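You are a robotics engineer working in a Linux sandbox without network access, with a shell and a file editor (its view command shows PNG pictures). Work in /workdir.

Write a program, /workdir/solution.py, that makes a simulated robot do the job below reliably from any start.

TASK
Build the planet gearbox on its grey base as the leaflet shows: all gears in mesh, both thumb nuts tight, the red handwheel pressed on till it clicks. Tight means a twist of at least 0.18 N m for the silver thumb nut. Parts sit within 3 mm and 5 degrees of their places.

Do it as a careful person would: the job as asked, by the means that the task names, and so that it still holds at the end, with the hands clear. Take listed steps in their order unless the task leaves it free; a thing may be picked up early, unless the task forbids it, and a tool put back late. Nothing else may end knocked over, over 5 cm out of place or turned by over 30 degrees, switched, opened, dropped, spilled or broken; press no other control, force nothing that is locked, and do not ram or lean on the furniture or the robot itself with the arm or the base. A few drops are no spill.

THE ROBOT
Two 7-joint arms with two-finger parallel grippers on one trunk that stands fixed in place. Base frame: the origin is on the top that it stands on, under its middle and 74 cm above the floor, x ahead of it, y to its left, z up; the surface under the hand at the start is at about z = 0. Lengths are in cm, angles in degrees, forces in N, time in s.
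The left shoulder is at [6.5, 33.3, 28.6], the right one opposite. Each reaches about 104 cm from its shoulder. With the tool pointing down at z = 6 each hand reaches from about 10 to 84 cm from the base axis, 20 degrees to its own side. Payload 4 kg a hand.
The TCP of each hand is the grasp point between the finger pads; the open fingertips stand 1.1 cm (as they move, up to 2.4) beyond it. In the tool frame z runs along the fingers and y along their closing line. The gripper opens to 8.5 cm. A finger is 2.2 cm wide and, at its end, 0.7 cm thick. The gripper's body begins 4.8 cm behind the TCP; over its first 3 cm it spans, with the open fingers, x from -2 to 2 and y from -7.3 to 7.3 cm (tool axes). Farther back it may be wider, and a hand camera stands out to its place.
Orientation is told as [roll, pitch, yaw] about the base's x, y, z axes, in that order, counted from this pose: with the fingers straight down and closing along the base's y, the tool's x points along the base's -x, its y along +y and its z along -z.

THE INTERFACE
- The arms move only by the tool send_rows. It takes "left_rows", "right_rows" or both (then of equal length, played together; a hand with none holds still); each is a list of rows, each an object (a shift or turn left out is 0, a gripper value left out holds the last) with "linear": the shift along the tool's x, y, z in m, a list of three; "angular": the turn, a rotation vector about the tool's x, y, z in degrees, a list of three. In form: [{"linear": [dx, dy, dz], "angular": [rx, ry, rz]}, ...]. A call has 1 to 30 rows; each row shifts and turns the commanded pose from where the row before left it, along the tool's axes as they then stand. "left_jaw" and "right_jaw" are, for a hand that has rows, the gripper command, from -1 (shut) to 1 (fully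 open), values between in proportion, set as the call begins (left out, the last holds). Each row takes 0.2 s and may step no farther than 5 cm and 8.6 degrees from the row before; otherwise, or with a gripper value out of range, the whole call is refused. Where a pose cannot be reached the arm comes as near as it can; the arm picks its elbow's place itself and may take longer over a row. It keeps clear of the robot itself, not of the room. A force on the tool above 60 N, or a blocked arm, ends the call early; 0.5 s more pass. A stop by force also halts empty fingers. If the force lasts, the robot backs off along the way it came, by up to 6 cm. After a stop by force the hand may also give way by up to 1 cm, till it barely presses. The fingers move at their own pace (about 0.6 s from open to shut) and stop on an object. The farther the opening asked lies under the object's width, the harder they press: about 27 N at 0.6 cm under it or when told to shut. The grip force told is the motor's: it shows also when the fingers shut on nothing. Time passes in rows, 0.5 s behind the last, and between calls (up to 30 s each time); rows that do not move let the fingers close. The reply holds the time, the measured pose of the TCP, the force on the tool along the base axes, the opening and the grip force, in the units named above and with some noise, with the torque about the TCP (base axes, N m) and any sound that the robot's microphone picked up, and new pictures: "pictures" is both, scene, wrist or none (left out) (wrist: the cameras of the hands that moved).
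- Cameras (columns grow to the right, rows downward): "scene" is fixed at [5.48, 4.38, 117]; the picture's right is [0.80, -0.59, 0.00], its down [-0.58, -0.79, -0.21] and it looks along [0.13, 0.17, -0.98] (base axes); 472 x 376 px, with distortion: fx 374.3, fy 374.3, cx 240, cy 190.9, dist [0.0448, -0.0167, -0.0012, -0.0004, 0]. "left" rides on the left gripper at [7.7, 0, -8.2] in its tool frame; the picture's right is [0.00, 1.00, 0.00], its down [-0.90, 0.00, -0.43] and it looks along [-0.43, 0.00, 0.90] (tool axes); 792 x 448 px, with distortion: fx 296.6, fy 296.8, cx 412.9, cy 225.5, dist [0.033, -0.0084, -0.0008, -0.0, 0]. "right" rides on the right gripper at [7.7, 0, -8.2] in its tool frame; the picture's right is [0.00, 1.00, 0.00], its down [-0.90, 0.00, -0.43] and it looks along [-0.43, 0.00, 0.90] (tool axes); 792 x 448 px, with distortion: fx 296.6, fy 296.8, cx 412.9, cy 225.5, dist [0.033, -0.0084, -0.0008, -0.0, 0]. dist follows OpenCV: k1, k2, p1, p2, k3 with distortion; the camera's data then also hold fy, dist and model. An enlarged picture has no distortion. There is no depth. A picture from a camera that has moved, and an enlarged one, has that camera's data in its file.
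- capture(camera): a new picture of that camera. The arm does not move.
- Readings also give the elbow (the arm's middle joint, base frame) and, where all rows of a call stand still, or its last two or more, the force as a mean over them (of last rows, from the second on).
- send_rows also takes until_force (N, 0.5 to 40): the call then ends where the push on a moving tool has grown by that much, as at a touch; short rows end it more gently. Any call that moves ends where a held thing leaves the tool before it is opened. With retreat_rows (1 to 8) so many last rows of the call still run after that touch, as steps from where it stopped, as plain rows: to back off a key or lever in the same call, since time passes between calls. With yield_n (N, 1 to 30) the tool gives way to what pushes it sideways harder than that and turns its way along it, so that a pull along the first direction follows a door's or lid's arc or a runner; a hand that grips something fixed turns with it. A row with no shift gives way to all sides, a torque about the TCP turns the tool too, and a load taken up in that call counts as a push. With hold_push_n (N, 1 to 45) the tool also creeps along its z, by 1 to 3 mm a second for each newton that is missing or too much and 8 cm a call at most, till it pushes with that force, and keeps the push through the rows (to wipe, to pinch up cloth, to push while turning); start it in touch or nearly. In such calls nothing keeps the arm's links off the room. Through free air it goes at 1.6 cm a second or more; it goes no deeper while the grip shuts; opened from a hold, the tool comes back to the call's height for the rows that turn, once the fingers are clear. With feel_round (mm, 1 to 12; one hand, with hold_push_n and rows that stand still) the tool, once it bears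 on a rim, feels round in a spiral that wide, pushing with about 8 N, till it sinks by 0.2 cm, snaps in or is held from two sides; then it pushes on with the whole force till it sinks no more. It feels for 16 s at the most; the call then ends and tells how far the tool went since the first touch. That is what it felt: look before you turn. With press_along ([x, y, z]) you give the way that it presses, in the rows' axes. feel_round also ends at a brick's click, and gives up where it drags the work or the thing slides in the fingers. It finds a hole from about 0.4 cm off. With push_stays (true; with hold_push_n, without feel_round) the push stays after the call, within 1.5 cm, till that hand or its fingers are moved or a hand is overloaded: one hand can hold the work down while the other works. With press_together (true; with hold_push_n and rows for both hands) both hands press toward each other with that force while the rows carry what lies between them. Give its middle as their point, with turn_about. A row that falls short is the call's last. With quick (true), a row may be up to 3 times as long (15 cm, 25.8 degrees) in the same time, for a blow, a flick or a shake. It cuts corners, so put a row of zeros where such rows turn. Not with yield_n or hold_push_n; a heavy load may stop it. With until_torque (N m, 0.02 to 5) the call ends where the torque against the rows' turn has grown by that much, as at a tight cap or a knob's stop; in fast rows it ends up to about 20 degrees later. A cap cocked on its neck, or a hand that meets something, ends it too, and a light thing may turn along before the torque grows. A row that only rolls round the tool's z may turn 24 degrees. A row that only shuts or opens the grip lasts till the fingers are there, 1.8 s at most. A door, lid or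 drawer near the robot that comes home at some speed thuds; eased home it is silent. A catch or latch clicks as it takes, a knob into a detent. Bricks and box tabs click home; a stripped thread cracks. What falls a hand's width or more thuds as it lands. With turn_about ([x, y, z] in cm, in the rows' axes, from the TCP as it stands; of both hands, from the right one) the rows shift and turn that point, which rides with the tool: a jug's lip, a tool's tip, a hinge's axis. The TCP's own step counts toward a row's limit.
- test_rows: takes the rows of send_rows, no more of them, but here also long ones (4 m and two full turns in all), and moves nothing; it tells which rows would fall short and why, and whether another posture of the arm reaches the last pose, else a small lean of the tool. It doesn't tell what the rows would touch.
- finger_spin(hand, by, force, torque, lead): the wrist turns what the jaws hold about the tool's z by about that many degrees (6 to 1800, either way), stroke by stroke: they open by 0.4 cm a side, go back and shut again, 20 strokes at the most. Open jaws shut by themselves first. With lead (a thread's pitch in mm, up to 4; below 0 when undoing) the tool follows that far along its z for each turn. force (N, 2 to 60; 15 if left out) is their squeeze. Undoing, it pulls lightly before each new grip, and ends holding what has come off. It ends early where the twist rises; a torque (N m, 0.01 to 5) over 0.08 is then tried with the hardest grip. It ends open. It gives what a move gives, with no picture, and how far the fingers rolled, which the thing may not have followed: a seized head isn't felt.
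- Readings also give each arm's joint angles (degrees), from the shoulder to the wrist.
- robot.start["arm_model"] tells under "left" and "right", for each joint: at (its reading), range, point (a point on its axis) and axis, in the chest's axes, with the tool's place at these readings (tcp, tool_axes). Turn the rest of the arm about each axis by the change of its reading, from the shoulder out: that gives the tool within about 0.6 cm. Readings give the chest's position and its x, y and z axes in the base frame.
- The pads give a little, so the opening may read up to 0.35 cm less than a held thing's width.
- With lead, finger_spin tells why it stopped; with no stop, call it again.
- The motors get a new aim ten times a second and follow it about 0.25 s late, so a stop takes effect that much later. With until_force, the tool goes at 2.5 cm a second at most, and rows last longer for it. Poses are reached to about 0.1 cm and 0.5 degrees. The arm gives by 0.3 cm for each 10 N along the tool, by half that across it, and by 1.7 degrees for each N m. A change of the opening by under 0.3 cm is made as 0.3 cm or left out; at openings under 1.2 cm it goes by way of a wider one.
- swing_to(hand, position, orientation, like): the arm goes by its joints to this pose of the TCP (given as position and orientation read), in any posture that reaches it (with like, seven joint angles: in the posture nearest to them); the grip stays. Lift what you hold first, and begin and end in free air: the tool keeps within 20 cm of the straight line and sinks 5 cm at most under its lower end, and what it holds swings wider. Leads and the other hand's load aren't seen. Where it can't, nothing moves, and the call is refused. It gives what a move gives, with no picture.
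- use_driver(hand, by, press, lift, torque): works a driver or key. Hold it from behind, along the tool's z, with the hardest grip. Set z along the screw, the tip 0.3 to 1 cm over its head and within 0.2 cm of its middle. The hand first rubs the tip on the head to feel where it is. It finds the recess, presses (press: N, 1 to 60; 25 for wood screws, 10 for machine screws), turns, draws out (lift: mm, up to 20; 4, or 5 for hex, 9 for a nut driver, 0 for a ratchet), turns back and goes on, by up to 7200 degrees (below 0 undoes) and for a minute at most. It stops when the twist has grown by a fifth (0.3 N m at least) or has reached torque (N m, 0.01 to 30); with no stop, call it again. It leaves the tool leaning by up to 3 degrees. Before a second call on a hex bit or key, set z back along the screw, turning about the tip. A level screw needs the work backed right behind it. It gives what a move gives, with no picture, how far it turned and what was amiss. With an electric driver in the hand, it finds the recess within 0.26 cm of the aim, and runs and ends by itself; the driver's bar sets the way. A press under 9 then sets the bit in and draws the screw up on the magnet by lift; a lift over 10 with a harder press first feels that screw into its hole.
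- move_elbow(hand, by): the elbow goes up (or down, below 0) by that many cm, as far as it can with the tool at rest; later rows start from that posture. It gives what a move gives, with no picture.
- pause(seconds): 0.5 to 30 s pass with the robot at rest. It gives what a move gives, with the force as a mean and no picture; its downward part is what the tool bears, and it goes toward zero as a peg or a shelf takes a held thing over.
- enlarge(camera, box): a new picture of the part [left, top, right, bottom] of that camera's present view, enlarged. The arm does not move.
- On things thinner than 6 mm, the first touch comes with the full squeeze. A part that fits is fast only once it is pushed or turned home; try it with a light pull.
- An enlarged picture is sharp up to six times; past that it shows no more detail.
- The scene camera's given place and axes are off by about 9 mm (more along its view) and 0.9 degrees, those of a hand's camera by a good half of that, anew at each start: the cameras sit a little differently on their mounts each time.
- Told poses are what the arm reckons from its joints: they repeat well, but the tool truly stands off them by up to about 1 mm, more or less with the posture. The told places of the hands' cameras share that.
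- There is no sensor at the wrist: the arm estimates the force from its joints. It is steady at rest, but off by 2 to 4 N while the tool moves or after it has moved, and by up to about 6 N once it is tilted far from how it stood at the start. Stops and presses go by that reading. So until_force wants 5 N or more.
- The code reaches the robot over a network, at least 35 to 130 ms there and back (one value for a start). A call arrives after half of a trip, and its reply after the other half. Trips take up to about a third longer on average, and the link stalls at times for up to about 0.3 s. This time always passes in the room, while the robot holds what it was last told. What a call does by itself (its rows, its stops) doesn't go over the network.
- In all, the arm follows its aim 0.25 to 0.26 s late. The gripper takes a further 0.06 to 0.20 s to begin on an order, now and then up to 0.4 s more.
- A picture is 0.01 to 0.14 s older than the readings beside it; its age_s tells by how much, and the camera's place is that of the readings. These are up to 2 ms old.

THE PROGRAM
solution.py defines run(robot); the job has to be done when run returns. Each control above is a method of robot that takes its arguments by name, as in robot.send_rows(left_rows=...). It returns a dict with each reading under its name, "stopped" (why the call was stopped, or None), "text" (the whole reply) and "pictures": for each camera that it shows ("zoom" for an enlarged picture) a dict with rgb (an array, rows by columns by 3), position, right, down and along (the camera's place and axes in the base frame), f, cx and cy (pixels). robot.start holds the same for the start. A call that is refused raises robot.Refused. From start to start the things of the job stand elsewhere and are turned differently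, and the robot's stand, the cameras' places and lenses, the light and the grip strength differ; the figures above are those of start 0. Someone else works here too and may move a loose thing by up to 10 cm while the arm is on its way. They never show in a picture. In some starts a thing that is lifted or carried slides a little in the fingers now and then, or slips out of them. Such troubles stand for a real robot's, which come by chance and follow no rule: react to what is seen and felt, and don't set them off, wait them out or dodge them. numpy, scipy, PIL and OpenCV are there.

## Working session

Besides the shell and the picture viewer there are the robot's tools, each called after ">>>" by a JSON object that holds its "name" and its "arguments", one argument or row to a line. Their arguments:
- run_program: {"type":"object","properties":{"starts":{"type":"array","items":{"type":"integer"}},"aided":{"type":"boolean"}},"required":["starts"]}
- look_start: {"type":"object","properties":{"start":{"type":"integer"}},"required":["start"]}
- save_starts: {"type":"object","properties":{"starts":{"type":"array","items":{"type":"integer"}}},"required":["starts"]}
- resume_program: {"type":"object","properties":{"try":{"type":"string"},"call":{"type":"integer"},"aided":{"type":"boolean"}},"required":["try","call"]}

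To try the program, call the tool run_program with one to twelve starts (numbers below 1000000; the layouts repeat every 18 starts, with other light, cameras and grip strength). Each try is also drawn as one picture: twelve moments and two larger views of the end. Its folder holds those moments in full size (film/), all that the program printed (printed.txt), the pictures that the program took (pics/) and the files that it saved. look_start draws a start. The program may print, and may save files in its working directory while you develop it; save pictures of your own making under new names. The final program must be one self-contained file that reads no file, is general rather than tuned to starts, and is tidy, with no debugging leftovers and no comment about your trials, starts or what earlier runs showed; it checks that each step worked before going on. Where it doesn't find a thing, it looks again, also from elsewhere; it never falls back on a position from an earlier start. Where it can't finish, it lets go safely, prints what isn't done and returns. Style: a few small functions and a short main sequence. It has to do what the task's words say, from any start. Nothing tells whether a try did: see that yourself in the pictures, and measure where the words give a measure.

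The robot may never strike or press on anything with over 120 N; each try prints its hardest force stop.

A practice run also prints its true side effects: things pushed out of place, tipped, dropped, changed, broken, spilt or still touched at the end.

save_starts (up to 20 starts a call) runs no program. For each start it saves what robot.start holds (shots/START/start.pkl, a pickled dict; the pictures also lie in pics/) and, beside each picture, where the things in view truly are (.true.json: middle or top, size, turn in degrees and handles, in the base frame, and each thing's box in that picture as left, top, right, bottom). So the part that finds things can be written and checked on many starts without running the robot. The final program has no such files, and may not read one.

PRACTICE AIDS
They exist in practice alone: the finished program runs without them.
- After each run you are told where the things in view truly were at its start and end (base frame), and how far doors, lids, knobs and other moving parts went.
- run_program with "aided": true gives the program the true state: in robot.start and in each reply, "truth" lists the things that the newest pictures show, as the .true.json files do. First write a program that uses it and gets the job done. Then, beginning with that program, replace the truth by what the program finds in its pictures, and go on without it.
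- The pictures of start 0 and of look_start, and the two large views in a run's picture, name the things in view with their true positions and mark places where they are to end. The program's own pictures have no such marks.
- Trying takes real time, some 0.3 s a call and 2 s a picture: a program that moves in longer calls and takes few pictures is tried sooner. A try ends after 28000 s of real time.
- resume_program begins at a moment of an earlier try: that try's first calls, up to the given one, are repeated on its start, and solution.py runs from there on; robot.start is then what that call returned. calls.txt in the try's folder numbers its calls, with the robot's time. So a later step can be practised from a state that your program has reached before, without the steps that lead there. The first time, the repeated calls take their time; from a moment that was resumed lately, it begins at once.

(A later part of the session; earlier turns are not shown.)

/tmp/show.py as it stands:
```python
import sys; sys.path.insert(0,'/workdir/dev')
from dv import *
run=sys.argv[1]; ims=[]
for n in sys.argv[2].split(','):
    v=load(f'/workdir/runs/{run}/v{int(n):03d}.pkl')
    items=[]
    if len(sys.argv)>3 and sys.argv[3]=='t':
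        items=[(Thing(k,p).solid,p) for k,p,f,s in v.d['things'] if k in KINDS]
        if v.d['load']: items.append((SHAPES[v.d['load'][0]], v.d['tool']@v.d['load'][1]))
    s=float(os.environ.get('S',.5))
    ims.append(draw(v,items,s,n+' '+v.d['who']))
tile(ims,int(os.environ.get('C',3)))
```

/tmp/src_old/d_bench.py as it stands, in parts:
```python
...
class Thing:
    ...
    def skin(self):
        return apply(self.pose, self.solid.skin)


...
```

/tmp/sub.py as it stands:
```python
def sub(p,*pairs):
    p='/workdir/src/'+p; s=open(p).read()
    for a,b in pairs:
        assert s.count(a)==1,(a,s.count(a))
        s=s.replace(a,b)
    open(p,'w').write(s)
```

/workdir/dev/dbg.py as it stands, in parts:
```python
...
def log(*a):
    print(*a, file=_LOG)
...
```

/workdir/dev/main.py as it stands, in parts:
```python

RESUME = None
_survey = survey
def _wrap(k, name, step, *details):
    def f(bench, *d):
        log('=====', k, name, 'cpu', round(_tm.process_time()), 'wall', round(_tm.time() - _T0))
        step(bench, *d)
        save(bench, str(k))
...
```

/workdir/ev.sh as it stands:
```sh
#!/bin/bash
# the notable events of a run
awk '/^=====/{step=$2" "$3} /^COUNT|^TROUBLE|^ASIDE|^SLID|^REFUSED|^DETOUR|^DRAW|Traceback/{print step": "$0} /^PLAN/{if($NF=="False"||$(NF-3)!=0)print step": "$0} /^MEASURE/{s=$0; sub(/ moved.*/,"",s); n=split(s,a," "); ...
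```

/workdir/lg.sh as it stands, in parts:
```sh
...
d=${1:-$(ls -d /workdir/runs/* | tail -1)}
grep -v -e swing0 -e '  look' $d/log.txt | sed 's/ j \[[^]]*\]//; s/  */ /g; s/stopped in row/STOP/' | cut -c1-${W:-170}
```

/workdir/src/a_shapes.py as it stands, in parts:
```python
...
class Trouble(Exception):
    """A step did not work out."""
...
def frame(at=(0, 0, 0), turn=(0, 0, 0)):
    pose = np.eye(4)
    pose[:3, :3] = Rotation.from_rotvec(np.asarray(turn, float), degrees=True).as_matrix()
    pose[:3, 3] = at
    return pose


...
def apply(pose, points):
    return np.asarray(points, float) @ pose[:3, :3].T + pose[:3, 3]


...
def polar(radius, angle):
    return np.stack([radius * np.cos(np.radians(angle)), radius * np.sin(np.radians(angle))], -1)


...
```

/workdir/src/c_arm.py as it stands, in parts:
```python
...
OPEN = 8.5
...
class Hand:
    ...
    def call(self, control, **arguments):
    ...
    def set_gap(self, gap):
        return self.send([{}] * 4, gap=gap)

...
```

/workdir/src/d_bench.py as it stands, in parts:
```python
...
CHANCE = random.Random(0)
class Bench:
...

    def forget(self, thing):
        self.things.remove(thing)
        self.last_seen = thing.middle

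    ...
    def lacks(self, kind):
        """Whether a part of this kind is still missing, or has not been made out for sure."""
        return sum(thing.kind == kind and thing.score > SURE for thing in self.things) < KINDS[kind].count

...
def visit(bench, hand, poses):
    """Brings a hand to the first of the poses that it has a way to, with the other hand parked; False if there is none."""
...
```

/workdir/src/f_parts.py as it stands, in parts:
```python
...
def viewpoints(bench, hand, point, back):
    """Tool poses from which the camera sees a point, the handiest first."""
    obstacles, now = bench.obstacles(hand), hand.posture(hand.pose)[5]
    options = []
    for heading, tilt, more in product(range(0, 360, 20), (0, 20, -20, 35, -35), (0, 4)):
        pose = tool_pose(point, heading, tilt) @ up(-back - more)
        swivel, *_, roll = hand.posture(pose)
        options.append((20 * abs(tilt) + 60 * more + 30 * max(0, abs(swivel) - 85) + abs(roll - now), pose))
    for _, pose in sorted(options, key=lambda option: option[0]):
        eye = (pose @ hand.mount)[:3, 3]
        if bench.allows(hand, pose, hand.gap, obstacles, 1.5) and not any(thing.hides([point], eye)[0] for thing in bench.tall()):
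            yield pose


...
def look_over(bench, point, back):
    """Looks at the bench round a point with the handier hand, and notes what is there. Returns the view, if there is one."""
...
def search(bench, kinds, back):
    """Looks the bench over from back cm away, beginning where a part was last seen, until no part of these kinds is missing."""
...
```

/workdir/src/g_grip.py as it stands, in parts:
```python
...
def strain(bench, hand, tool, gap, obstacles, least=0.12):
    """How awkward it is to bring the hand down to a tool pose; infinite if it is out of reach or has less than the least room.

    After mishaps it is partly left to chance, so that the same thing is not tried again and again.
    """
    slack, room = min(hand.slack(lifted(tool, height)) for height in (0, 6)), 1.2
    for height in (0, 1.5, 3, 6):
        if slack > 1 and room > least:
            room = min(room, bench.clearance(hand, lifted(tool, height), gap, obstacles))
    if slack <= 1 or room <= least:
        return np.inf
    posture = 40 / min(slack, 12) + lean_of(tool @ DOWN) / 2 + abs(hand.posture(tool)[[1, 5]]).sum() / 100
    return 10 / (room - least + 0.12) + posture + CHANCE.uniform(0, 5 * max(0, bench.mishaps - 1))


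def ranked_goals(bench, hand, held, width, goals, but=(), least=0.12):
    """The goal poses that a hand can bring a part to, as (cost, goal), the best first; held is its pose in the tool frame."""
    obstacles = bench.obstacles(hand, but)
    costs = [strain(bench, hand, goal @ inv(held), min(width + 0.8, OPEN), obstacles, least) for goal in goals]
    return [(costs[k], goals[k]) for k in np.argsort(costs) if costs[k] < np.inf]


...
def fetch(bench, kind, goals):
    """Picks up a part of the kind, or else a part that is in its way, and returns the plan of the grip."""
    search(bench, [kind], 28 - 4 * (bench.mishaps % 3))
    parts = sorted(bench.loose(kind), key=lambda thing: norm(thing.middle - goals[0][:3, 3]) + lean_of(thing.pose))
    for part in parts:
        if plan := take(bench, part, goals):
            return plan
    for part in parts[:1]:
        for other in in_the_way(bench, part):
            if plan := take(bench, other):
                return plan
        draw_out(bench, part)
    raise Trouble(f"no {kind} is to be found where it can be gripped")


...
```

>>> {"name": "run_program", "arguments": {
  "starts": [2,4,6,9,10,11,13,15,16,17]
}}

```text
start 2: the program ran to its end; ended at 1951 s after 905 calls; force stops 0; side effects: none; picture: runs/024_start2/film.png
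truly, at the start (base frame, cm): steel axle middle [47.0, 11.5, 2.3], turned -116.0 degrees; blue planet gear middle [44.5, 45.0, 1.2], turned -18.0 degrees; steel axle middle [58.6, -23.5, 2.3], turned 23.0 degrees; blue planet gear middle [41.4, 37.2, 1.2], turned 59.0 degrees; steel axle middle [30.9, -26.4, 2.3], turned 10.0 degrees; blue planet gear middle [11.7, 47.7, 1.2], turned 105.0 degrees; orange sun gear middle [27.4, -36.5, 3.3], turned -88.0 degrees; plywood ring gear middle [27.0, 31.9, 0.7], turned 68.0 degrees; clear bridge plate middle [44.1, -13.0, 0.5], turned -90.0 degrees; black spacer middle [42.0, 0.3, 1.3], turned -90.0 degrees; black spacer middle [26.8, -1.0, 1.3], turned -114.0 degrees; brass collar bush middle [55.5, -14.7, 0.9], turned 16.0 degrees; silver thumb nut middle [47.1, 2.9, 0.9], turned -19.0 degrees; silver thumb nut middle [22.2, -15.0, 0.9], turned 75.0 degrees; red handwheel middle [36.1, -37.0, 1.2], turned -100.0 degrees; axle holder middle [34.3, -13.0, 0.8], turned -90.0 degrees
truly, at the end (base frame, cm): steel axle middle [37.9, 12.5, 2.7], turned -116.0 degrees; blue planet gear middle [32.5, 15.6, 2.8], turned -108.0 degrees; steel axle middle [32.5, 9.4, 2.7], turned 68.0 degrees; blue planet gear middle [37.9, 12.5, 2.8], turned 42.0 degrees; steel axle middle [32.5, 15.6, 2.7], turned 55.0 degrees; blue planet gear middle [32.5, 9.4, 2.8], turned 102.0 degrees; orange sun gear middle [34.3, 12.5, 3.9], turned 63.0 degrees; plywood ring gear middle [34.3, 12.5, 2.3], turned 39.0 degrees; clear bridge plate middle [35.2, 12.5, 4.5], turned -90.0 degrees; black spacer middle [34.3, 3.7, 2.8], turned -120.0 degrees; black spacer middle [34.3, 21.2, 2.8], turned -84.0 degrees; brass collar bush middle [34.3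, 12.5, 5.0], turned -174.0 degrees; silver thumb nut middle [34.3, 3.7, 5.8], turned -61.0 degrees; silver thumb nut middle [34.3, 21.3, 5.8], turned 109.0 degrees; red handwheel middle [34.3, 12.5, 7.3], turned -41.0 degrees
The gearbox is built.

start 4: the program ran to its end; ended at 2037 s after 951 calls; force stops 0; side effects: none; picture: runs/024_start4/film.png
truly, at the start (base frame, cm): steel axle middle [18.2, 23.0, 2.3], turned 90.0 degrees; steel axle middle [27.5, 4.4, 2.3], turned -73.0 degrees; blue planet gear middle [21.6, 45.3, 1.2], turned 75.0 degrees; steel axle middle [58.5, 2.7, 2.3], turned -158.0 degrees; orange sun gear middle [27.8, -11.7, 3.3], turned 88.0 degrees; plywood ring gear middle [36.9, 46.1, 0.7], turned 110.0 degrees; clear bridge plate middle [43.1, -1.6, 0.5], turned -89.0 degrees; black spacer middle [27.1, -0.9, 1.3], turned -177.0 degrees; black spacer middle [21.1, 35.8, 1.3], turned 54.0 degrees; brass collar bush middle [51.5, -24.6, 0.9], turned 123.0 degrees; silver thumb nut middle [41.7, -29.1, 0.9], turned -176.0 degrees; silver thumb nut middle [30.5, -21.7, 0.9], turned -96.0 degrees; red handwheel middle [19.0, -14.0, 1.2], turned 105.0 degrees; gearbox leaflet middle [61.1, 31.2, 13.3], turned -89.0 degrees; axle holder middle [34.3, -3.0, 0.8], turned -90.0 degrees
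truly, at the end (base frame, cm): steel axle middle [37.9, 22.5, 2.7], turned 78.0 degrees; blue planet gear middle [32.5, 25.6, 2.8], turned 44.0 degrees; steel axle middle [32.5, 25.6, 2.7], turned -73.0 degrees; blue planet gear middle [37.9, 22.5, 2.8], turned 74.0 degrees; steel axle middle [32.5, 19.4, 2.7], turned 7.0 degrees; blue planet gear middle [32.5, 19.4, 2.8], turned 163.0 degrees; orange sun gear middle [34.3, 22.5, 3.9], turned 151.0 degrees; plywood ring gear middle [34.2, 22.5, 2.3], turned 80.0 degrees; clear bridge plate middle [35.2, 22.5, 4.5], turned -90.0 degrees; black spacer middle [34.3, 13.6, 2.8], turned 154.0 degrees; black spacer middle [34.3, 31.3, 2.8], turned 55.0 degrees; silver thumb nut middle [34.3, 31.3, 5.8], turned 100.0 degrees; silver thumb nut middle [34.3, 13.7, 5.8], turned -89.0 degrees; red handwheel middle [34.3, 22.5, 7.3], turned 165.0 degrees
The gearbox is built.

start 6: the program ran to its end; ended at 2077 s after 893 calls; force stops 0; side effects: none; picture: runs/024_start6/film.png
truly, at the start (base frame, cm): steel axle middle [52.7, -14.3, 2.3], turned -97.0 degrees; blue planet gear middle [18.6, 45.5, 1.2], turned 150.0 degrees; steel axle middle [47.1, 23.7, 2.3], turned -108.0 degrees; blue planet gear middle [18.8, 37.6, 1.2], turned -126.0 degrees; steel axle middle [45.2, 7.0, 2.3], turned -82.0 degrees; blue planet gear middle [24.0, 26.7, 1.2], turned 63.0 degrees; orange sun gear middle [18.9, -25.6, 3.3], turned 16.0 degrees; plywood ring gear middle [43.3, 50.6, 0.7], turned -117.0 degrees; clear bridge plate middle [44.1, -13.0, 0.5], turned -90.0 degrees; black spacer middle [49.6, -28.8, 1.3], turned 30.0 degrees; black spacer middle [17.1, -35.2, 1.3], turned 155.0 degrees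; brass collar bush middle [37.4, -36.3, 0.9], turned 128.0 degrees; silver thumb nut middle [46.2, 0.9, 0.9], turned 41.0 degrees; red handwheel middle [24.1, -14.9, 1.2], turned -74.0 degrees; gearbox leaflet middle [60.9, 13.4, 13.3], turned -90.0 degrees; axle holder middle [34.3, -13.0, 0.8], turned -90.0 degrees
truly, at the end (base frame, cm): steel axle middle [32.5, 9.4, 2.7], turned 67.0 degrees; blue planet gear middle [32.5, 9.4, 2.8], turned 75.0 degrees; steel axle middle [32.5, 15.6, 2.7], turned -124.0 degrees; blue planet gear middle [32.5, 15.6, 2.8], turned -164.0 degrees; steel axle middle [37.9, 12.5, 2.7], turned -82.0 degrees; blue planet gear middle [37.9, 12.5, 2.8], turned -15.0 degrees; orange sun gear middle [34.3, 12.5, 3.9], turned 60.0 degrees; plywood ring gear middle [34.4, 12.5, 2.3], turned 170.0 degrees; clear bridge plate middle [35.3, 12.5, 4.5], turned -90.0 degrees; black spacer middle [34.4, 3.7, 2.8], turned 118.0 degrees; black spacer middle [34.3, 21.4, 2.8], turned 78.0 degrees; brass collar bush middle [34.3, 12.5, 5.0], turned -172.0 degrees; silver thumb nut middle [34.3, 21.3, 5.8], turned 74.0 degrees; silver thumb nut middle [34.3, 3.7, 5.8], turned -37.0 degrees; red handwheel middle [34.3, 12.5, 7.3], turned -44.0 degrees
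The gearbox is built.

start 9: the program ran to its end; ended at 2334 s after 1096 calls; force stops 0; side effects: none; picture: runs/024_start9/film.png
truly, at the start (base frame, cm): blue planet gear middle [5.5, 23.6, 1.2], turned -134.0 degrees; steel axle middle [41.6, -33.6, 2.3], turned -32.0 degrees; blue planet gear middle [41.5, 32.0, 1.2], turned 180.0 degrees; plywood ring gear middle [35.5, 58.8, 0.7], turned -34.0 degrees; clear bridge plate middle [45.4, -16.0, 0.5], turned 73.0 degrees; black spacer middle [39.6, 7.8, 1.3], turned 31.0 degrees; brass collar bush middle [40.8, 0.2, 0.9], turned 107.0 degrees; silver thumb nut middle [29.1, -28.7, 0.9], turned -60.0 degrees; red handwheel middle [16.2, -14.2, 1.2], turned -161.0 degrees; gearbox leaflet middle [57.0, 22.5, 13.3], turned -88.0 degrees; axle holder middle [29.3, -8.0, 0.8], turned -90.0 degrees
truly, at the end (base frame, cm): steel axle middle [32.9, 17.5, 2.7], turned -133.0 degrees; blue planet gear middle [27.5, 14.4, 2.8], turned -128.0 degrees; blue planet gear middle [27.5, 20.6, 2.8], turned -129.0 degrees; steel axle middle [27.5, 14.4, 2.7], turned -113.0 degrees; blue planet gear middle [32.9, 17.5, 2.8], turned -128.0 degrees; orange sun gear middle [29.3, 17.5, 3.9], turned -39.0 degrees; plywood ring gear middle [29.3, 17.5, 2.3], turned -29.0 degrees; clear bridge plate middle [30.2, 17.6, 4.5], turned -90.0 degrees; black spacer middle [29.3, 26.3, 2.8], turned -110.0 degrees; black spacer middle [29.3, 8.8, 2.8], turned -43.0 degrees; brass collar bush middle [29.3, 17.5, 5.0], turned 52.0 degrees; silver thumb nut middle [29.3, 26.3, 5.8], turned -55.0 degrees; silver thumb nut middle [29.3, 8.7, 5.8], turned -97.0 degrees; red handwheel middle [29.3, 17.5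, 7.3], turned -116.0 degrees
The gearbox is built.

start 10: the program ran to its end; ended at 1897 s after 869 calls; force stops 0; side effects: none; picture: runs/024_start10/film.png
truly, at the start (base frame, cm): steel axle middle [15.9, -26.0, 2.3], turned 171.0 degrees; blue planet gear middle [32.0, 39.5, 1.2], turned -28.0 degrees; steel axle middle [38.9, 7.9, 2.3], turned -29.0 degrees; blue planet gear middle [29.0, 23.2, 1.2], turned 69.0 degrees; steel axle middle [11.4, -0.6, 2.3], turned 78.0 degrees; blue planet gear middle [37.4, 24.0, 1.2], turned 175.0 degrees; orange sun gear middle [41.0, -26.4, 3.3], turned -89.0 degrees; plywood ring gear middle [3.1, 16.8, 0.7], turned 127.0 degrees; clear bridge plate middle [40.9, -39.6, 0.5], turned -169.0 degrees; black spacer middle [41.1, 16.2, 1.3], turned 61.0 degrees; black spacer middle [20.5, -27.3, 1.3], turned -32.0 degrees; brass collar bush middle [45.0, -19.6, 0.9], turned 158.0 degrees; silver thumb nut middle [52.3, -13.0, 0.9], turned -104.0 degrees; silver thumb nut middle [22.8, -41.1, 0.9], turned 50.0 degrees; red handwheel middle [16.4, -35.1, 1.2], turned 116.0 degrees; gearbox leaflet middle [56.2, 12.5, 13.3], turned -91.0 degrees
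truly, at the end (base frame, cm): steel axle middle [27.5, 4.4, 2.7], turned 96.0 degrees; blue planet gear middle [27.5, 4.4, 2.8], turned 15.0 degrees; steel axle middle [32.9, 7.5, 2.7], turned 32.0 degrees; blue planet gear middle [32.9, 7.5, 2.8], turned 14.0 degrees; blue planet gear middle [27.5, 10.6, 2.8], turned 135.0 degrees; orange sun gear middle [29.3, 7.5, 3.9], turned -120.0 degrees; plywood ring gear middle [29.3, 7.4, 2.3], turned 100.0 degrees; clear bridge plate middle [30.2, 7.5, 4.5], turned -90.0 degrees; black spacer middle [29.4, -1.3, 2.8], turned 62.0 degrees; black spacer middle [29.2, 16.3, 2.8], turned 132.0 degrees; brass collar bush middle [29.3, 7.5, 5.0], turned -157.0 degrees; silver thumb nut middle [29.3, -1.3, 5.8], turned 36.0 degrees; silver thumb nut middle [29.3, 16.3, 5.8], turned -95.0 degrees; red handwheel middle [29.3, 7.5, 7.3], turned 72.0 degrees
The gearbox is built.

start 11: the program ran to its end; ended at 1924 s after 873 calls; force stops 0; side effects: none; picture: runs/024_start11/film.png
truly, at the start (base frame, cm): blue planet gear middle [20.1, 1.3, 1.2], turned -114.0 degrees; steel axle middle [48.5, -10.6, 2.3], turned 85.0 degrees; steel axle middle [23.3, -27.4, 2.3], turned 128.0 degrees; blue planet gear middle [43.8, -9.3, 1.2], turned 75.0 degrees; orange sun gear middle [14.3, -60.8, 3.3], turned 171.0 degrees; plywood ring gear middle [34.1, 5.8, 0.7], turned 108.0 degrees; clear bridge plate middle [63.1, -49.2, 0.5], turned 86.0 degrees; black spacer middle [44.9, -24.8, 1.3], turned 3.0 degrees; black spacer middle [40.0, -63.5, 1.3], turned -90.0 degrees; brass collar bush middle [52.8, -56.9, 0.9], turned -55.0 degrees; silver thumb nut middle [23.4, -35.3, 0.9], turned 133.0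 degrees; silver thumb nut middle [40.6, -39.8, 0.9], turned 4.0 degrees; red handwheel middle [25.2, -57.0, 1.2], turned 24.0 degrees; gearbox leaflet middle [62.3, -14.1, 13.3], turned -87.0 degrees; axle holder middle [34.3, -43.0, 0.8], turned -90.0 degrees
truly, at the end (base frame, cm): steel axle middle [32.5, -20.6, 2.7], turned -164.0 degrees; blue planet gear middle [32.5, -14.4, 2.8], turned -104.0 degrees; steel axle middle [37.9, -17.5, 2.7], turned 38.0 degrees; blue planet gear middle [32.5, -20.6, 2.8], turned -135.0 degrees; steel axle middle [32.5, -14.4, 2.7], turned 145.0 degrees; blue planet gear middle [37.9, -17.5, 2.8], turned 76.0 degrees; orange sun gear middle [34.3, -17.5, 3.9], turned -91.0 degrees; plywood ring gear middle [34.3, -17.5, 2.3], turned 30.0 degrees; clear bridge plate middle [35.2, -17.5, 4.5], turned -90.0 degrees; black spacer middle [34.3, -26.3, 2.8], turned 77.0 degrees; black spacer middle [34.4, -8.7, 2.8], turned 44.0 degrees; brass collar bush middle [34.3, -17.5, 5.0], turned 5.0 degrees; silver thumb nut middle [34.3, -26.3, 5.8], turned 124.0 degrees; silver thumb nut middle [34.3, -8.7, 5.8], turned 23.0 degrees; red handwheel middle [34.3, -17.5, 7.3], turned 113.0 degrees
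The gearbox is built.

start 13: the program ran to its end; ended at 2308 s after 1007 calls; force stops 0; side effects: none; picture: runs/024_start13/film.png
truly, at the start (base frame, cm): steel axle middle [26.3, -4.6, 2.3], turned -130.0 degrees; blue planet gear middle [21.3, 56.2, 1.2], turned 2.0 degrees; steel axle middle [19.8, 7.4, 2.3], turned 150.0 degrees; blue planet gear middle [18.4, 27.8, 1.2], turned 137.0 degrees; steel axle middle [24.0, -23.7, 2.3], turned 11.0 degrees; blue planet gear middle [46.2, 23.0, 1.2], turned 158.0 degrees; orange sun gear middle [57.4, -27.0, 3.3], turned 148.0 degrees; plywood ring gear middle [39.6, 36.4, 0.7], turned -71.0 degrees; clear bridge plate middle [44.1, -13.0, 0.5], turned -90.0 degrees; black spacer middle [13.5, 4.9, 1.3], turned 115.0 degrees; black spacer middle [46.8, 0.7, 1.3], turned -156.0 degrees; brass collar bush middle [14.7, -18.3, 0.9], turned 142.0 degrees; silver thumb nut middle [21.6, 12.1, 0.9], turned -78.0 degrees; silver thumb nut middle [29.5, -32.2, 0.9], turned 10.0 degrees; red handwheel middle [13.7, -9.8, 1.2], turned -36.0 degrees; axle holder middle [34.3, -13.0, 0.8], turned -90.0 degrees
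truly, at the end (base frame, cm): steel axle middle [32.5, 15.6, 2.7], turned -130.0 degrees; blue planet gear middle [32.5, 9.4, 2.8], turned 14.0 degrees; steel axle middle [37.9, 12.5, 2.7], turned 135.0 degrees; blue planet gear middle [32.5, 15.6, 2.8], turned 105.0 degrees; steel axle middle [32.5, 9.4, 2.7], turned 41.0 degrees; blue planet gear middle [37.9, 12.5, 2.8], turned -134.0 degrees; orange sun gear middle [34.3, 12.5, 3.9], turned 90.0 degrees; plywood ring gear middle [34.3, 12.5, 2.3], turned -90.0 degrees; clear bridge plate middle [35.2, 12.5, 4.5], turned -90.0 degrees; black spacer middle [34.3, 21.3, 2.8], turned 146.0 degrees; black spacer middle [34.4, 3.7, 2.8], turned 158.0 degrees; brass collar bush middle [34.3, 12.5, 5.0], turned -172.0 degrees; silver thumb nut middle [34.3, 3.7, 5.8], turned -110.0 degrees; silver thumb nut middle [34.3, 21.3, 5.8], turned 50.0 degrees; red handwheel middle [34.3, 12.5, 7.3], turned 9.0 degrees
The gearbox is built.

start 15: the program ran to its end; ended at 2142 s after 942 calls; force stops 0; side effects: none; picture: runs/024_start15/film.png
truly, at the start (base frame, cm): steel axle middle [26.9, 23.6, 2.3], turned 9.0 degrees; blue planet gear middle [26.5, 41.0, 1.2], turned 3.0 degrees; steel axle middle [34.8, -26.6, 2.3], turned 96.0 degrees; blue planet gear middle [39.6, 34.2, 1.2], turned -31.0 degrees; steel axle middle [15.9, -29.1, 2.3], turned -70.0 degrees; blue planet gear middle [47.2, 22.7, 1.2], turned 22.0 degrees; orange sun gear middle [42.0, -2.3, 3.3], turned 97.0 degrees; plywood ring gear middle [41.1, 58.7, 0.7], turned 85.0 degrees; clear bridge plate middle [44.1, -16.5, 0.5], turned -95.0 degrees; black spacer middle [52.8, -10.6, 1.3], turned 39.0 degrees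; black spacer middle [25.8, -2.4, 1.3], turned -111.0 degrees; brass collar bush middle [23.9, -8.4, 0.9], turned 92.0 degrees; silver thumb nut middle [25.9, -34.2, 0.9], turned -45.0 degrees; silver thumb nut middle [53.0, -19.3, 0.9], turned -56.0 degrees; red handwheel middle [37.3, -33.5, 1.2], turned -91.0 degrees; axle holder middle [34.3, -13.0, 0.8], turned -90.0 degrees
truly, at the end (base frame, cm): steel axle middle [37.9, 12.5, 2.7], turned -66.0 degrees; blue planet gear middle [32.5, 9.4, 2.8], turned 44.0 degrees; steel axle middle [32.5, 15.6, 2.7], turned 141.0 degrees; blue planet gear middle [32.5, 15.6, 2.8], turned -105.0 degrees; steel axle middle [32.5, 9.4, 2.7], turned -131.0 degrees; blue planet gear middle [37.9, 12.5, 2.8], turned 74.0 degrees; orange sun gear middle [34.3, 12.5, 3.9], turned 59.0 degrees; plywood ring gear middle [34.3, 12.5, 2.3], turned -40.0 degrees; clear bridge plate middle [35.2, 12.5, 4.5], turned -90.0 degrees; black spacer middle [34.3, 21.3, 2.8], turned -125.0 degrees; black spacer middle [34.3, 3.7, 2.8], turned -166.0 degrees; brass collar bush middle [34.3, 12.5, 5.0], turned 122.0 degrees; silver thumb nut middle [34.3, 21.3, 5.8], turned -11.0 degrees; silver thumb nut middle [34.3, 3.7, 5.8], turned -84.0 degrees; red handwheel middle [34.3, 12.5, 7.3], turned -27.0 degrees
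The gearbox is built.

start 16: the program ran to its end; ended at 2064 s after 960 calls; force stops 0; side effects: none; picture: runs/024_start16/film.png
truly, at the start (base frame, cm): steel axle middle [5.7, -25.1, 2.3], turned 135.0 degrees; blue planet gear middle [37.8, 21.7, 1.2], turned -116.0 degrees; steel axle middle [4.7, -16.2, 2.3], turned 131.0 degrees; blue planet gear middle [44.3, 42.0, 1.2], turned 16.0 degrees; steel axle middle [42.7, -28.2, 2.3], turned -176.0 degrees; blue planet gear middle [37.3, 29.7, 1.2], turned 67.0 degrees; orange sun gear middle [37.9, -17.0, 3.3], turned -35.0 degrees; plywood ring gear middle [23.6, 23.8, 0.7], turned -56.0 degrees; clear bridge plate middle [46.8, -35.5, 0.5], turned 0.0 degrees; black spacer middle [41.7, 7.7, 1.3], turned 11.0 degrees; black spacer middle [15.0, -1.0, 1.3], turned 69.0 degrees; brass collar bush middle [18.0, -33.1, 0.9], turned 21.0 degrees; silver thumb nut middle [24.1, -52.5, 0.9], turned 125.0 degrees; silver thumb nut middle [15.9, -5.9, 0.9], turned -173.0 degrees; red handwheel middle [28.9, -44.0, 1.2], turned -131.0 degrees; gearbox leaflet middle [57.0, 6.7, 13.3], turned -93.0 degrees
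truly, at the end (base frame, cm): blue planet gear middle [32.9, 2.5, 2.8], turned -72.0 degrees; steel axle middle [27.5, 5.6, 2.7], turned 56.0 degrees; blue planet gear middle [27.5, -0.6, 2.8], turned -102.0 degrees; steel axle middle [32.9, 2.5, 2.7], turned -131.0 degrees; blue planet gear middle [27.5, 5.7, 2.8], turned 16.0 degrees; orange sun gear middle [29.3, 2.5, 3.9], turned -34.0 degrees; plywood ring gear middle [29.4, 2.5, 2.3], turned -80.0 degrees; clear bridge plate middle [30.2, 2.5, 4.5], turned -90.0 degrees; black spacer middle [29.2, 11.3, 2.8], turned 57.0 degrees; black spacer middle [29.3, -6.3, 2.8], turned -153.0 degrees; brass collar bush middle [29.3, 2.5, 5.0], turned -7.0 degrees; silver thumb nut middle [29.3, 11.3, 5.8], turned -154.0 degrees; silver thumb nut middle [29.3, -6.3, 5.8], turned -155.0 degrees; red handwheel middle [29.3, 2.5, 7.3], turned -40.0 degrees
The gearbox is built.

start 17: the program ran to its end; ended at 2304 s after 933 calls; force stops 0; side effects: none; picture: runs/024_start17/film.png
truly, at the start (base frame, cm): steel axle middle [44.8, -33.5, 2.3], turned -87.0 degrees; blue planet gear middle [39.9, 39.2, 1.2], turned 58.0 degrees; steel axle middle [34.7, -29.4, 2.3], turned 165.0 degrees; blue planet gear middle [-0.1, 17.6, 1.2], turned 103.0 degrees; steel axle middle [38.8, -10.7, 2.3], turned 75.0 degrees; blue planet gear middle [29.8, 42.9, 1.2], turned -87.0 degrees; orange sun gear middle [38.2, -36.0, 3.3], turned -75.0 degrees; plywood ring gear middle [32.4, 25.8, 0.7], turned 6.0 degrees; clear bridge plate middle [50.5, -24.8, 0.5], turned 177.0 degrees; black spacer middle [9.6, -14.9, 1.3], turned 111.0 degrees; brass collar bush middle [14.3, -18.4, 0.9], turned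 -27.0 degrees; silver thumb nut middle [43.4, -16.5, 0.9], turned 154.0 degrees; silver thumb nut middle [30.2, -43.0, 0.9], turned 12.0 degrees; red handwheel middle [41.8, -43.8, 1.2], turned 94.0 degrees; gearbox leaflet middle [52.6, 10.2, 13.3], turned -93.0 degrees; black heel post middle [28.7, -66.5, 2.6], turned -90.0 degrees
truly, at the end (base frame, cm): steel axle middle [27.5, -0.6, 2.7], turned -28.0 degrees; blue planet gear middle [27.5, 5.6, 2.8], turned -27.0 degrees; steel axle middle [27.5, 5.6, 2.7], turned 134.0 degrees; blue planet gear middle [32.9, 2.5, 2.8], turned 94.0 degrees; steel axle middle [32.9, 2.5, 2.7], turned 59.0 degrees; blue planet gear middle [27.5, -0.7, 2.8], turned -56.0 degrees; orange sun gear middle [29.3, 2.5, 3.9], turned 45.0 degrees; plywood ring gear middle [29.3, 2.5, 2.3], turned -13.0 degrees; clear bridge plate middle [30.1, 2.5, 4.5], turned -90.0 degrees; black spacer middle [29.3, -6.2, 2.8], turned -71.0 degrees; black spacer middle [29.4, 11.3, 2.8], turned 111.0 degrees; brass collar bush middle [29.3, 2.5, 5.0], turned 76.0 degrees; silver thumb nut middle [29.3, -6.3, 5.8], turned -177.0 degrees; silver thumb nut middle [29.3, 11.3, 5.8], turned 81.0 degrees; red handwheel middle [29.3, 2.5, 7.3], turned 168.0 degrees
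The gearbox is built.
```

```bash
cd /workdir; for s in 2 4 6 9 10 11 13 15 16 17; do echo "--- $s"; ./ev.sh 024_start$s | grep -v -e DETOUR -e 'True$' | head -16 | cut -c1-125; done; grep -c DETOUR runs/024*/log.txt | tr '\n' ' '
```

```text
--- 2
: COUNT {} odd []
0 axle: MEASURE axle [46.92 11.52 2.31] 0.0 0.7 moved [ 0.21 0.36 -0.01] 2
6 planet: MEASURE planet [12.64 49.86 1.2 ] 0.0 0.09 moved [1.09 2.16 0.08] 1
6 planet: TROUBLE a planet is not where it was
11 collar: TROUBLE the bush has slipped
--- 4
: COUNT {} odd []
4 planet: MEASURE planet [20.24 44.38 0.96] 180.0 0.13 moved [-1.23 -0.96 -0.24] 2
4 planet: TROUBLE a planet is not where it was
5 planet: PLAN planet left [ 71.97 37.65 136.15 0.46 36.21 0.1 ] 30 3.7 63 False
5 planet: ASIDE planet [18.29 6.55 0.02] 0 [-63.14 45.26 105.83 -1.92 58.78 -1.69]
6 planet: SEAT planet [ 0.08 -0.02 -0.1 ] [-0.17 -0.02 12.83] 0.34
--- 6
: COUNT {} odd []
--- 9
: COUNT {} odd []
2 axle: TROUBLE the right hand was stopped on its way
2 axle: SEAT axle [-0.1 0.1 -0.2] [-0.01 0. -0. ] 0.37
2 axle: SEAT axle [-0.11 0.1 -0.35] [ 0.03 0.13 -0. ] 0.2
2 axle: SEAT axle [-0.1 0.1 -0.28] [ 0. -0.04 0. ] 0.43
2 axle: TROUBLE no axle is to be found where it can be gripped
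2 axle: SEAT axle [ 0.13 -0.1 0.05] [-0.02 -0.01 -0. ] 0.25
2 axle: SEAT axle [ 0.09 0.13 -0.05] [ 0.01 -0.05 -0. ] 0.15
2 axle: SEAT axle [ 0.09 -0.1 -0.04] [-0.03 0.04 0. ] 0.19
--- 10
: COUNT {} odd []
--- 11
: COUNT {} odd []
--- 13
: COUNT {} odd []
3 sun: TROUBLE the right hand was stopped on its way
3 sun: PLAN sun right [ 12.99 42.1 102.27 5.92 33.49 119.97] 4 2.8 30 False
3 sun: ASIDE sun [ 44.96 -32.75 2.57] 105 [ -4.93 37.77 112.44 0.15 29.9 55.12]
3 sun: PLAN sun right [ -7.17 39.07 110.26 4.46 33.29 40.12] 4 2.8 29 False
3 sun: ASIDE sun [ 44.96 -32.75 2.53] 105 [ -4.6 37.74 112.66 -0.48 29.54 56.11]
3 sun: PLAN sun right [ -26.38 71.53 66.06 28.33 95.04 -157.89] 58 2.8 89 False
3 sun: ASIDE sun [ 54.53 -35.44 0.04] 0 [-32.73 49.08 125.82 103.13 48.7 6.35]
--- 15
: MEASURE axle [54.31 21.43 2.12] 0.0 0.0 moved [ 0.95 1.31 -0.18] 2
: MEASURE axle [ 41.4 -11.62 0.6 ] 90.0 0.34 moved [-0.35 0.91 -1.2 ] 2
: COUNT {} odd []
8 spacer: TROUBLE the left hand was stopped on its way
16 handwheel: TROUBLE the right hand was stopped on its way
--- 16
: COUNT {} odd []
2 axle: PLAN axle left [-80.01 45.77 106.4 -78.42 19.17 -66.19] 30 2.8 81 False
2 axle: ASIDE axle [13.26 10.53 0. ] 0 [-67.15 42.53 117.05 -4.83 50.22 -3.02]
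4 planet: TROUBLE the right hand was stopped on its way
7 ring: SEAT planet [ 0.08 0.12 -0.06] [ 0.12 -0.05 15.12] 0.47
15 tightening: REFUSED swing_to was refused: it found no way there; nothing moved
--- 17
: COUNT {} odd []
runs/024_start10/log.txt:12 runs/024_start11/log.txt:3 runs/024_start13/log.txt:7 runs/024_start15/log.txt:7 runs/024_start16/log.txt:9 runs/024_start17/log.txt:8 runs/024_start2/log.txt:8 runs/024_start4/log.txt:9 runs/024_start6/log.txt:6 runs/024_start9/log.txt:20 
```

```bash
cd /workdir && for s in 9 13 15 16 2; do echo "--- $s"; grep -B2 -A3 -e "TROUBLE the .* hand was" -e "has slipped" runs/024_start$s/log.txt | sed 's/ j \[[^]]*\]//; s/  */ /g; s/stopped in row/STOP/' | cut -c1-200; done; echo; awk '/^===== 2 /,/^===== 3/' runs/024_start9/log.txt | grep -v -e '#' -e DETOUR | sed 's/  */ /g' | cut -c1-110 | head -70
```

```text
--- 9
 #295 574.3 r swing0 [37.44, 3.19, 12.0] [0.4, -0.1, -128.5] F [-0.2, -1.3, 2.3] g 1.2 34.9 
 #296 576.0 r swing0 [27.53, 14.32, 12.01] [0.7, -0.2, -110.0] F [-0.7, -1.3, 2.3] g 0.0 28.0 stopped (right hand): the held thing left the tool; the commanded pose is now the measured one 
TROUBLE the right hand was stopped on its way
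 #297 578.6 r send_7 {'until_force': 20} [27.57, 14.28, 16.0] [0.6, -0.2, -110.0] F [-0.86, -1.52, 1.46] g 0.0 27.9 
 #298 580.2 r send_4 {'right_jaw': -0.53} [27.57, 14.28, 15.99] [0.6, -0.2, -110.0] F [-0.93, -1.41, 1.32] g 2.0 0.1 
 #299 582.5 r send_9 [27.58, 14.31, 21.01] [0.6, -0.1, -110.0] F [-0.53, -0.22, 1.7] g 2.0 0.0 
--- 13
 #352 741.4 r send_8 [57.39, -27.06, 15.98] [0.0, -0.1, -170.4] F [0.31, 0.99, -2.17] g 1.19 40.0 
 #353 743.0 r swing0 [54.23, -12.73, 16.08] [0.2, -0.2, -141.9] F [1.4, 1.5, -0.9] g 0.0 32.1 stopped (right hand): the held thing left the tool; the commanded pose is now the measured one {'heard': '
TROUBLE the right hand was stopped on its way
 #354 745.6 r send_8 {'until_force': 20} [54.24, -12.76, 20.13] [0.2, -0.2, -141.9] F [0.82, 0.89, 0.2] g 0.0 32.1 
 #355 747.1 r send_4 {'right_jaw': -0.53} [54.24, -12.76, 20.13] [0.2, -0.2, -141.9] F [0.82, 0.85, 0.06] g 2.0 0.0 
 #356 749.5 r send_9 [54.27, -12.74, 25.09] [0.2, -0.2, -141.9] F [1.22, -0.28, -1.65] g 2.0 0.1 
--- 15
 #583 1160.2 l send_7 [25.82, -2.57, 12.0] [0.0, 0.0, 117.1] F [2.03, -0.99, 1.23] g 1.98 42.1 
 #584 1162.1 l swing0 [29.08, -0.5, 11.94] [0.0, 0.0, 105.4] F [-1.1, -0.6, 0.0] g 0.0 34.2 stopped (left hand): the held thing left the tool; the commanded pose is now the measured one {'heard': 'thu
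TROUBLE the left hand was stopped on its way
 #585 1164.7 l send_8 {'until_force': 20} [29.11, -0.52, 15.96] [-0.1, 0.0, 105.5] F [0.45, -0.07, 0.33] g 0.0 33.7 
 #586 1166.4 l send_4 {'left_jaw': -0.34} [29.1, -0.52, 15.95] [-0.1, 0.0, 105.5] F [0.45, -0.1, 0.24] g 2.82 0.1 
 #587 1168.8 l send_9 [29.1, -0.5, 20.91] [-0.1, 0.1, 105.5] F [-0.24, 0.46, 0.03] g 2.82 0.1 
--
 #894 2059.2 r send_7 [37.28, -33.51, 12.0] [-0.1, 0.0, -175.8] F [-0.86, -0.08, 0.56] g 4.19 42.0 
 #895 2060.6 r swing0 [40.93, -26.76, 12.13] [0.1, -0.1, -164.1] F [-0.8, 0.2, 0.1] g 0.0 33.7 stopped (right hand): the held thing left the tool; the commanded pose is now the measured one 
TROUBLE the right hand was stopped on its way
 #896 2063.3 r send_8 {'until_force': 20} [40.92, -26.77, 16.18] [0.1, -0.2, -164.2] F [-0.51, 0.07, 0.54] g 0.0 33.6 
 #897 2065.3 r send_4 {'right_jaw': 0.21} [40.91, -26.77, 16.17] [0.1, -0.2, -164.2] F [-0.57, 0.31, 0.57] g 5.15 0.0 
 #898 2067.8 r send_9 [40.89, -26.82, 21.1] [0.1, -0.2, -164.2] F [-0.87, -0.46, 0.45] g 5.15 0.2 
--- 16
LOAD planet [ 0.04 -0.02 3.84] change [-0. -0.05 0.03] [-0. -0. -0.4] 0.92
 #424 815.0 r send_8 [37.66, 21.58, 14.05] [-0.2, -0.1, -124.3] F [0.2, 0.7, 1.2] g 0.0 35.3 STOP 7 (right hand): the held thing left the tool; the commanded pose is now the measured one 
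TROUBLE the right hand was stopped on its way
 #425 817.5 r send_8 {'until_force': 20} [37.68, 21.59, 18.05] [-0.2, -0.1, -124.3] F [-0.08, -0.06, -0.59] g 0.0 35.5 
 #426 819.3 r send_4 {'right_jaw': -0.32} [37.68, 21.59, 18.04] [-0.2, -0.1, -124.3] F [-0.03, -0.06, -0.69] g 2.87 0.0 
 #427 821.8 r send_9 [37.68, 21.6, 23.0] [-0.2, -0.1, -124.3] F [1.1, -0.86, 0.29] g 2.87 0.1 
--- 2
 #672 1221.8 r send_4 {'right_jaw': -1.0} [55.62, -14.54, 3.73] [0.0, -12.0, 62.6] F [-0.5, 2.31, 0.08] g 2.52 41.0 
 #673 1223.3 r send_5 [55.64, -14.5, 5.67] [0.0, -12.0, 62.6] F [0.34, 1.36, -0.45] g 0.0 33.0 STOP 5 (right hand): the held thing left the tool; the commanded pose is now the measured one 
TROUBLE the bush has slipped
 #674 1225.9 r send_8 {'until_force': 20} [55.63, -14.47, 9.69] [0.0, -12.0, 62.6] F [-0.14, 2.39, 0.46] g 0.0 33.1 
 #675 1227.7 r send_4 {'right_jaw': -0.21} [55.62, -14.47, 9.68] [0.0, -12.0, 62.6] F [-0.1, 2.37, 0.36] g 3.4 0.0 
 #676 1230.1 r send_9 [55.63, -14.47, 14.64] [0.0, -12.0, 62.6] F [-0.69, 1.89, 0.07] g 3.4 0.1 

===== 2 axle cpu 163 wall 836
 look v067 right look_at [ 41.72 -33.61 2.3 ] 7.7539457296018846
 look v068 right look_at [ 41.72 -33.61 2.3 ] 7.7539457296018846
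 stance axle 0 0.91
MEASURE axle [ 41.64 -33.69 2.27] 0.0 0.91 moved [-0.07 -0.08 -0.03] 2
PLAN axle right [ -1.12 32.28 122.95 0.01 24.76 3.79] 0 2.8 28 True
 look v069 right check_load [ 41.67 -33.69 4.3 ] 6.7539457296018846
LOAD axle [0. 0.01 4.7 ] change [-0. 0.04 -0.01] [-0. 0. 0.] 0.84
TROUBLE the right hand was stopped on its way
 look v070 right seen_at [27.55 14.36 2.62] 7.7539457296018846
SEAT axle [-0.1 0.1 -0.2] [-0.01 0. -0. ] 0.37
 look v071 right seen_at [27.55 14.36 2.62] 7.7539457296018846
SEAT axle [-0.11 0.1 -0.35] [ 0.03 0.13 -0. ] 0.2
 look v072 right seen_at [27.55 14.36 2.62] 7.7539457296018846
SEAT axle [-0.1 0.1 -0.28] [ 0. -0.04 0. ] 0.43
 look v073 left look_over [29.38 13.47 -0.08] 28
 look v074 left look_over [8.48 0.73 1.5 ] 8.942432162002355
 stance axle 0 0.0
 stance axle 90 0.0
 stance axle 37 0.39
SEEN axle [8.12 0.88 2.24] 37 0.39
 look v075 left look_over [12.66 25.64 -0.08] 28
 look v076 left look_over [39.53 -1.04 -0.07] 28
 look v077 left look_over [51.75 1. 1.5 ] 8.942432162002355
 stance axle 0 0.0
 stance axle 90 0.0
 stance axle 19 0.0
SEEN axle [50.15 3.83 2.3 ] 0 0.0
 look v078 left look_over [ 19.18 -13.4 1.5 ] 8.942432162002355
 stance axle 0 0.0
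 stance axle 90 0.32
 stance axle 40 0.0
SEEN axle [ 17.63 -13.51 0.6 ] 90 0.32
 look v079 right look_over [ 10.35 -11.25 -0.07] 28
 look v080 right look_over [ 7.4 -0.95 1.5 ] 8.942432162002355
 stance axle 0 0.0
 stance axle 90 0.0
 stance axle 38 0.0
SEEN axle [ 4.52 -2.27 2.3 ] 0 0.0
 look v081 right look_over [ 15.75 -11.68 1.5 ] 8.942432162002355
 stance axle 0 0.17
 stance axle 90 0.18
 stance axle 88 0.19
SEEN axle [ 16.55 -11.66 2.3 ] 0 0.17
 look v082 right look_over [ 19.47 -23.39 1.5 ] 8.942432162002355
 stance axle 0 0.0
 stance axle 90 0.0
 stance axle 18 0.0
SEEN axle [ 19.54 -24.5 2.29] 0 0.0
 look v083 right look_over [ 27.81 -26.26 1.5 ] 8.942432162002355
 stance axle 0 0.29
 stance axle 90 0.17
 stance axle 39 0.51
SEEN axle [ 27.29 -26.64 2.09] 39 0.51
 look v084 left look_over [35.23 44.66 -0.09] 28
 look v085 left look_over [41.36 54.25 1.5 ] 8.942432162002355
 stance axle 0 0.0
 stance axle 90 0.21
 stance axle 20 0.0
SEEN axle [39.99 56.6 0.6 ] 90 0.21
 look v086 left look_over [46.75 37.94 1.5 ] 8.942432162002355
 stance axle 0 0.0
 stance axle 90 0.0
 stance axle 5 0.0
SEEN axle [49.31 37.46 2.3 ] 0 0.0
 look v087 left look_over [26.41 29.68 1.5 ] 8.942432162002355
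 stance axle 0 0.0
 stance axle 90 0.0
 stance axle 51 0.49
SEEN axle [30.4 31.06 4.8 ] 51 0.49
```

```bash
cd /workdir && awk '/^===== 2 /,/^===== 3/' runs/024_start9/log.txt | grep -v -e '#' -e DETOUR -e stance | sed 's/  */ /g' | cut -c1-110 | awk '/v087/,0' | grep -v '^SEEN.* 0\.[0-4][0-9]*$' | grep -v "8.9424" | head -60; S=.6 C=3 python3 /tmp/show.py 024_start9 70,72,73,75,76,79 t
```

```text
 look v088 left look_over [ 53.76 -12.22 -0.07] 28
 look v090 left look_over [-6.63 7.52 -0.07] 28
 look v091 left look_over [ 0.63 47.91 -0.08] 28
 look v093 left look_over [49.68 54.15 -0.09] 28
 look v096 right look_over [ 31.22 -33.39 -0.06] 28
 look v100 right look_over [ 13.32 -31.31 -0.06] 28
 look v102 left look_over [11.82 65.68 -0.09] 28
 look v104 right look_over [ 49.62 -34.25 -0.06] 28
 look v105 right look_over [ 63.51 -25.49 -0.07] 28
 look v106 left look_over [63.44 57.42 -0.1 ] 28
 look v107 left look_over [27.24 70.81 -0.09] 28
 look v108 right look_over [ -3.83 -35.05 -0.06] 28
 look v109 left look_over [-5.54 68.52 -0.09] 28
TROUBLE no axle is to be found where it can be gripped
 look v110 left seen_at [27.58 14.36 2.62] 7.7539457296018846
SEAT axle [ 0.13 -0.1 0.05] [-0.02 -0.01 -0. ] 0.25
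 look v111 left seen_at [27.58 14.36 2.62] 7.7539457296018846
SEAT axle [ 0.09 0.13 -0.05] [ 0.01 -0.05 -0. ] 0.15
 look v112 left seen_at [27.58 14.36 2.62] 7.7539457296018846
SEAT axle [ 0.09 -0.1 -0.04] [-0.03 0.04 0. ] 0.19
 look v113 left look_over [29.38 13.47 -0.08] 24
SEEN axle [27.93 14.27 4.37] 19 0.86
 look v115 left look_at [27.93 14.27 4.37] 7.7539457296018846
 look v116 left look_at [27.93 14.27 4.37] 7.7539457296018846
MEASURE axle [28.27 13.75 3.78] 0.2 0.92 moved [ 0.34 -0.52 -0.58] 2
PLAN axle left [-41.01 25.64 133.56 0.41 20.7 -23.68] 0 2.8 35 True
 look v117 left check_load [28.25 13.75 5.84] 6.7539457296018846
LOAD axle [-0.07 -0.01 4.59] change [ 0. 0.02 -0.04] [-0. 0. -0.] 0.95
 look v118 left check_load [27.56 14.38 5.83] 6.7539457296018846
LOAD axle [-0.07 -0.01 4.59] change [ 0. 0. -0.] [-0. 0. -0.] 0.8
 off [-0.01 0.04 1.4 ] [-0.11 0.09 -0.33]
 height [-0. -0.02 0.01] [-0.11 0.09 0.17]
 look v119 left seen_at [27.58 14.36 2.62] 7.7539457296018846
SEAT axle [-0.11 -0.02 0.2 ] [-0.09 0.28 0. ] 0.88
SAVE 2 call 528
===== 3 sun gear cpu 252 wall 1258
```

View /tmp/a.png

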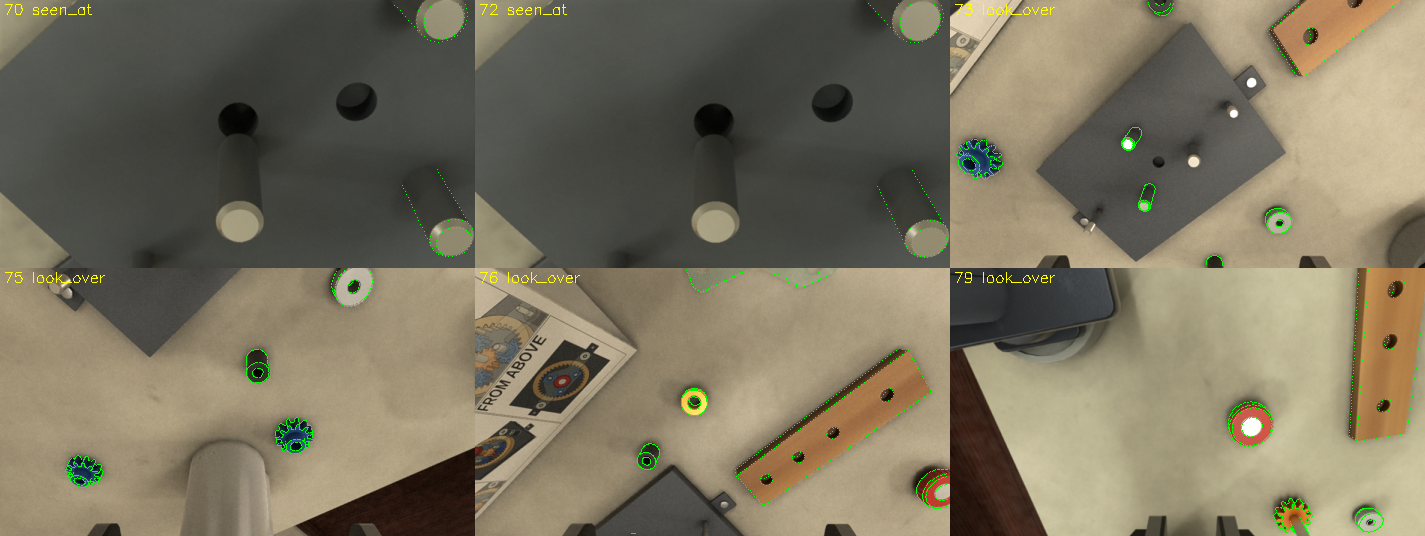

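```bash
cd /workdir && cat > /tmp/e6.py <<'E'
import sys; sys.path.insert(0,'/tmp')
from sub import sub
sub('g_grip.py',
 ("""    search(bench, [kind], 28 - 4 * (bench.mishaps % 3))
""","""    if bench.lacks(kind):
        look_over(bench, bench.last_seen * (1, 1, 0), 18)
    search(bench, [kind], 28 - 4 * (bench.mishaps % 3))
"""))
sub('f_parts.py',
 ("""+ abs(roll - now), pose))""","""+ abs(roll - now) + 30 * bench.whim(), pose))"""))
sub('g_grip.py',
 ("""if it is out of reach or has less than the least room.

    After mishaps it is partly left to chance, so that the same thing is not tried again and again.
    \"\"\"""","""if it is out of reach or has less than the least room.\"\"\""""),
 ("CHANCE.uniform(0, 5 * max(0, bench.mishaps - 1))","bench.whim()"))
sub('d_bench.py',
 ("""    def forget(self, thing):""","""    def whim(self):
        \"\"\"A chance cost that grows with the mishaps, so that the same thing is not tried again and again.\"\"\"
        return CHANCE.uniform(0, 5 * max(0, self.mishaps - 1))

    def forget(self, thing):"""))
E
python3 /tmp/e6.py; cat > dev/drop.py <<'E'


# ---- development only: drops parts over the gearbox
_hover, _DROP = hover, {}
def hover(bench, hand, goals):
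    if not _DROP:
        _DROP['r'] = R = np.random.default_rng(int(abs(bench.hands[0].lens['f']) * 1000) % 100000 + SEED)
        _DROP['todo'] = set(R.choice(POOL, min(NDROP, len(POOL)), replace=False).tolist())
        log('DROPS', _DROP['todo'])
    R, load = _DROP['r'], hand.load
    k = _STEP[0]
    if k in _DROP['todo']:
        _DROP['todo'].discard(k)
        goal = ranked_goals(bench, hand, load.pose, hand.width, goals, least=-0.3)[0][1]
        tool = goal @ inv(load.pose)
        top = max(t.skin[:, 2].max() for t in bench.things if t.fitted or t.kind == 'base')
        for _ in range(10):
            off = np.r_[polar(R.uniform(0.8, 6.5), R.uniform(0, 360)), top - goal[2, 3] + R.uniform(1.5, 3.5)]
            if visit(bench, hand, [frame(off) @ tool]):
                break
        log('DROPPED', load.kind, off, apply(hand.pose, load.middle))
        hand.set_gap(min(OPEN, hand.width + 1))
        hand.call('pause', seconds=1.0)
        hand.set_gap(0)
        raise Trouble('dropped on purpose')
    return _hover(bench, hand, goals)
SEED, NDROP, POOL = 0, 5, [1, 2, 3, 4, 5, 6, 7, 8, 9, 10, 11, 12, 14, 16]
E
sed -i "s/^        log('=====', k, name/        _STEP[:] = [k]; log('=====', k, name/; s/^RESUME = None/RESUME = None\n_STEP = [0]/" dev/main.py; sed -i 's/\^DRAW|/^DRAW|^DROPPED|/' ev.sh; ./mkd.sh "" dev/drop.py
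```

```text
1611 solution.py
```

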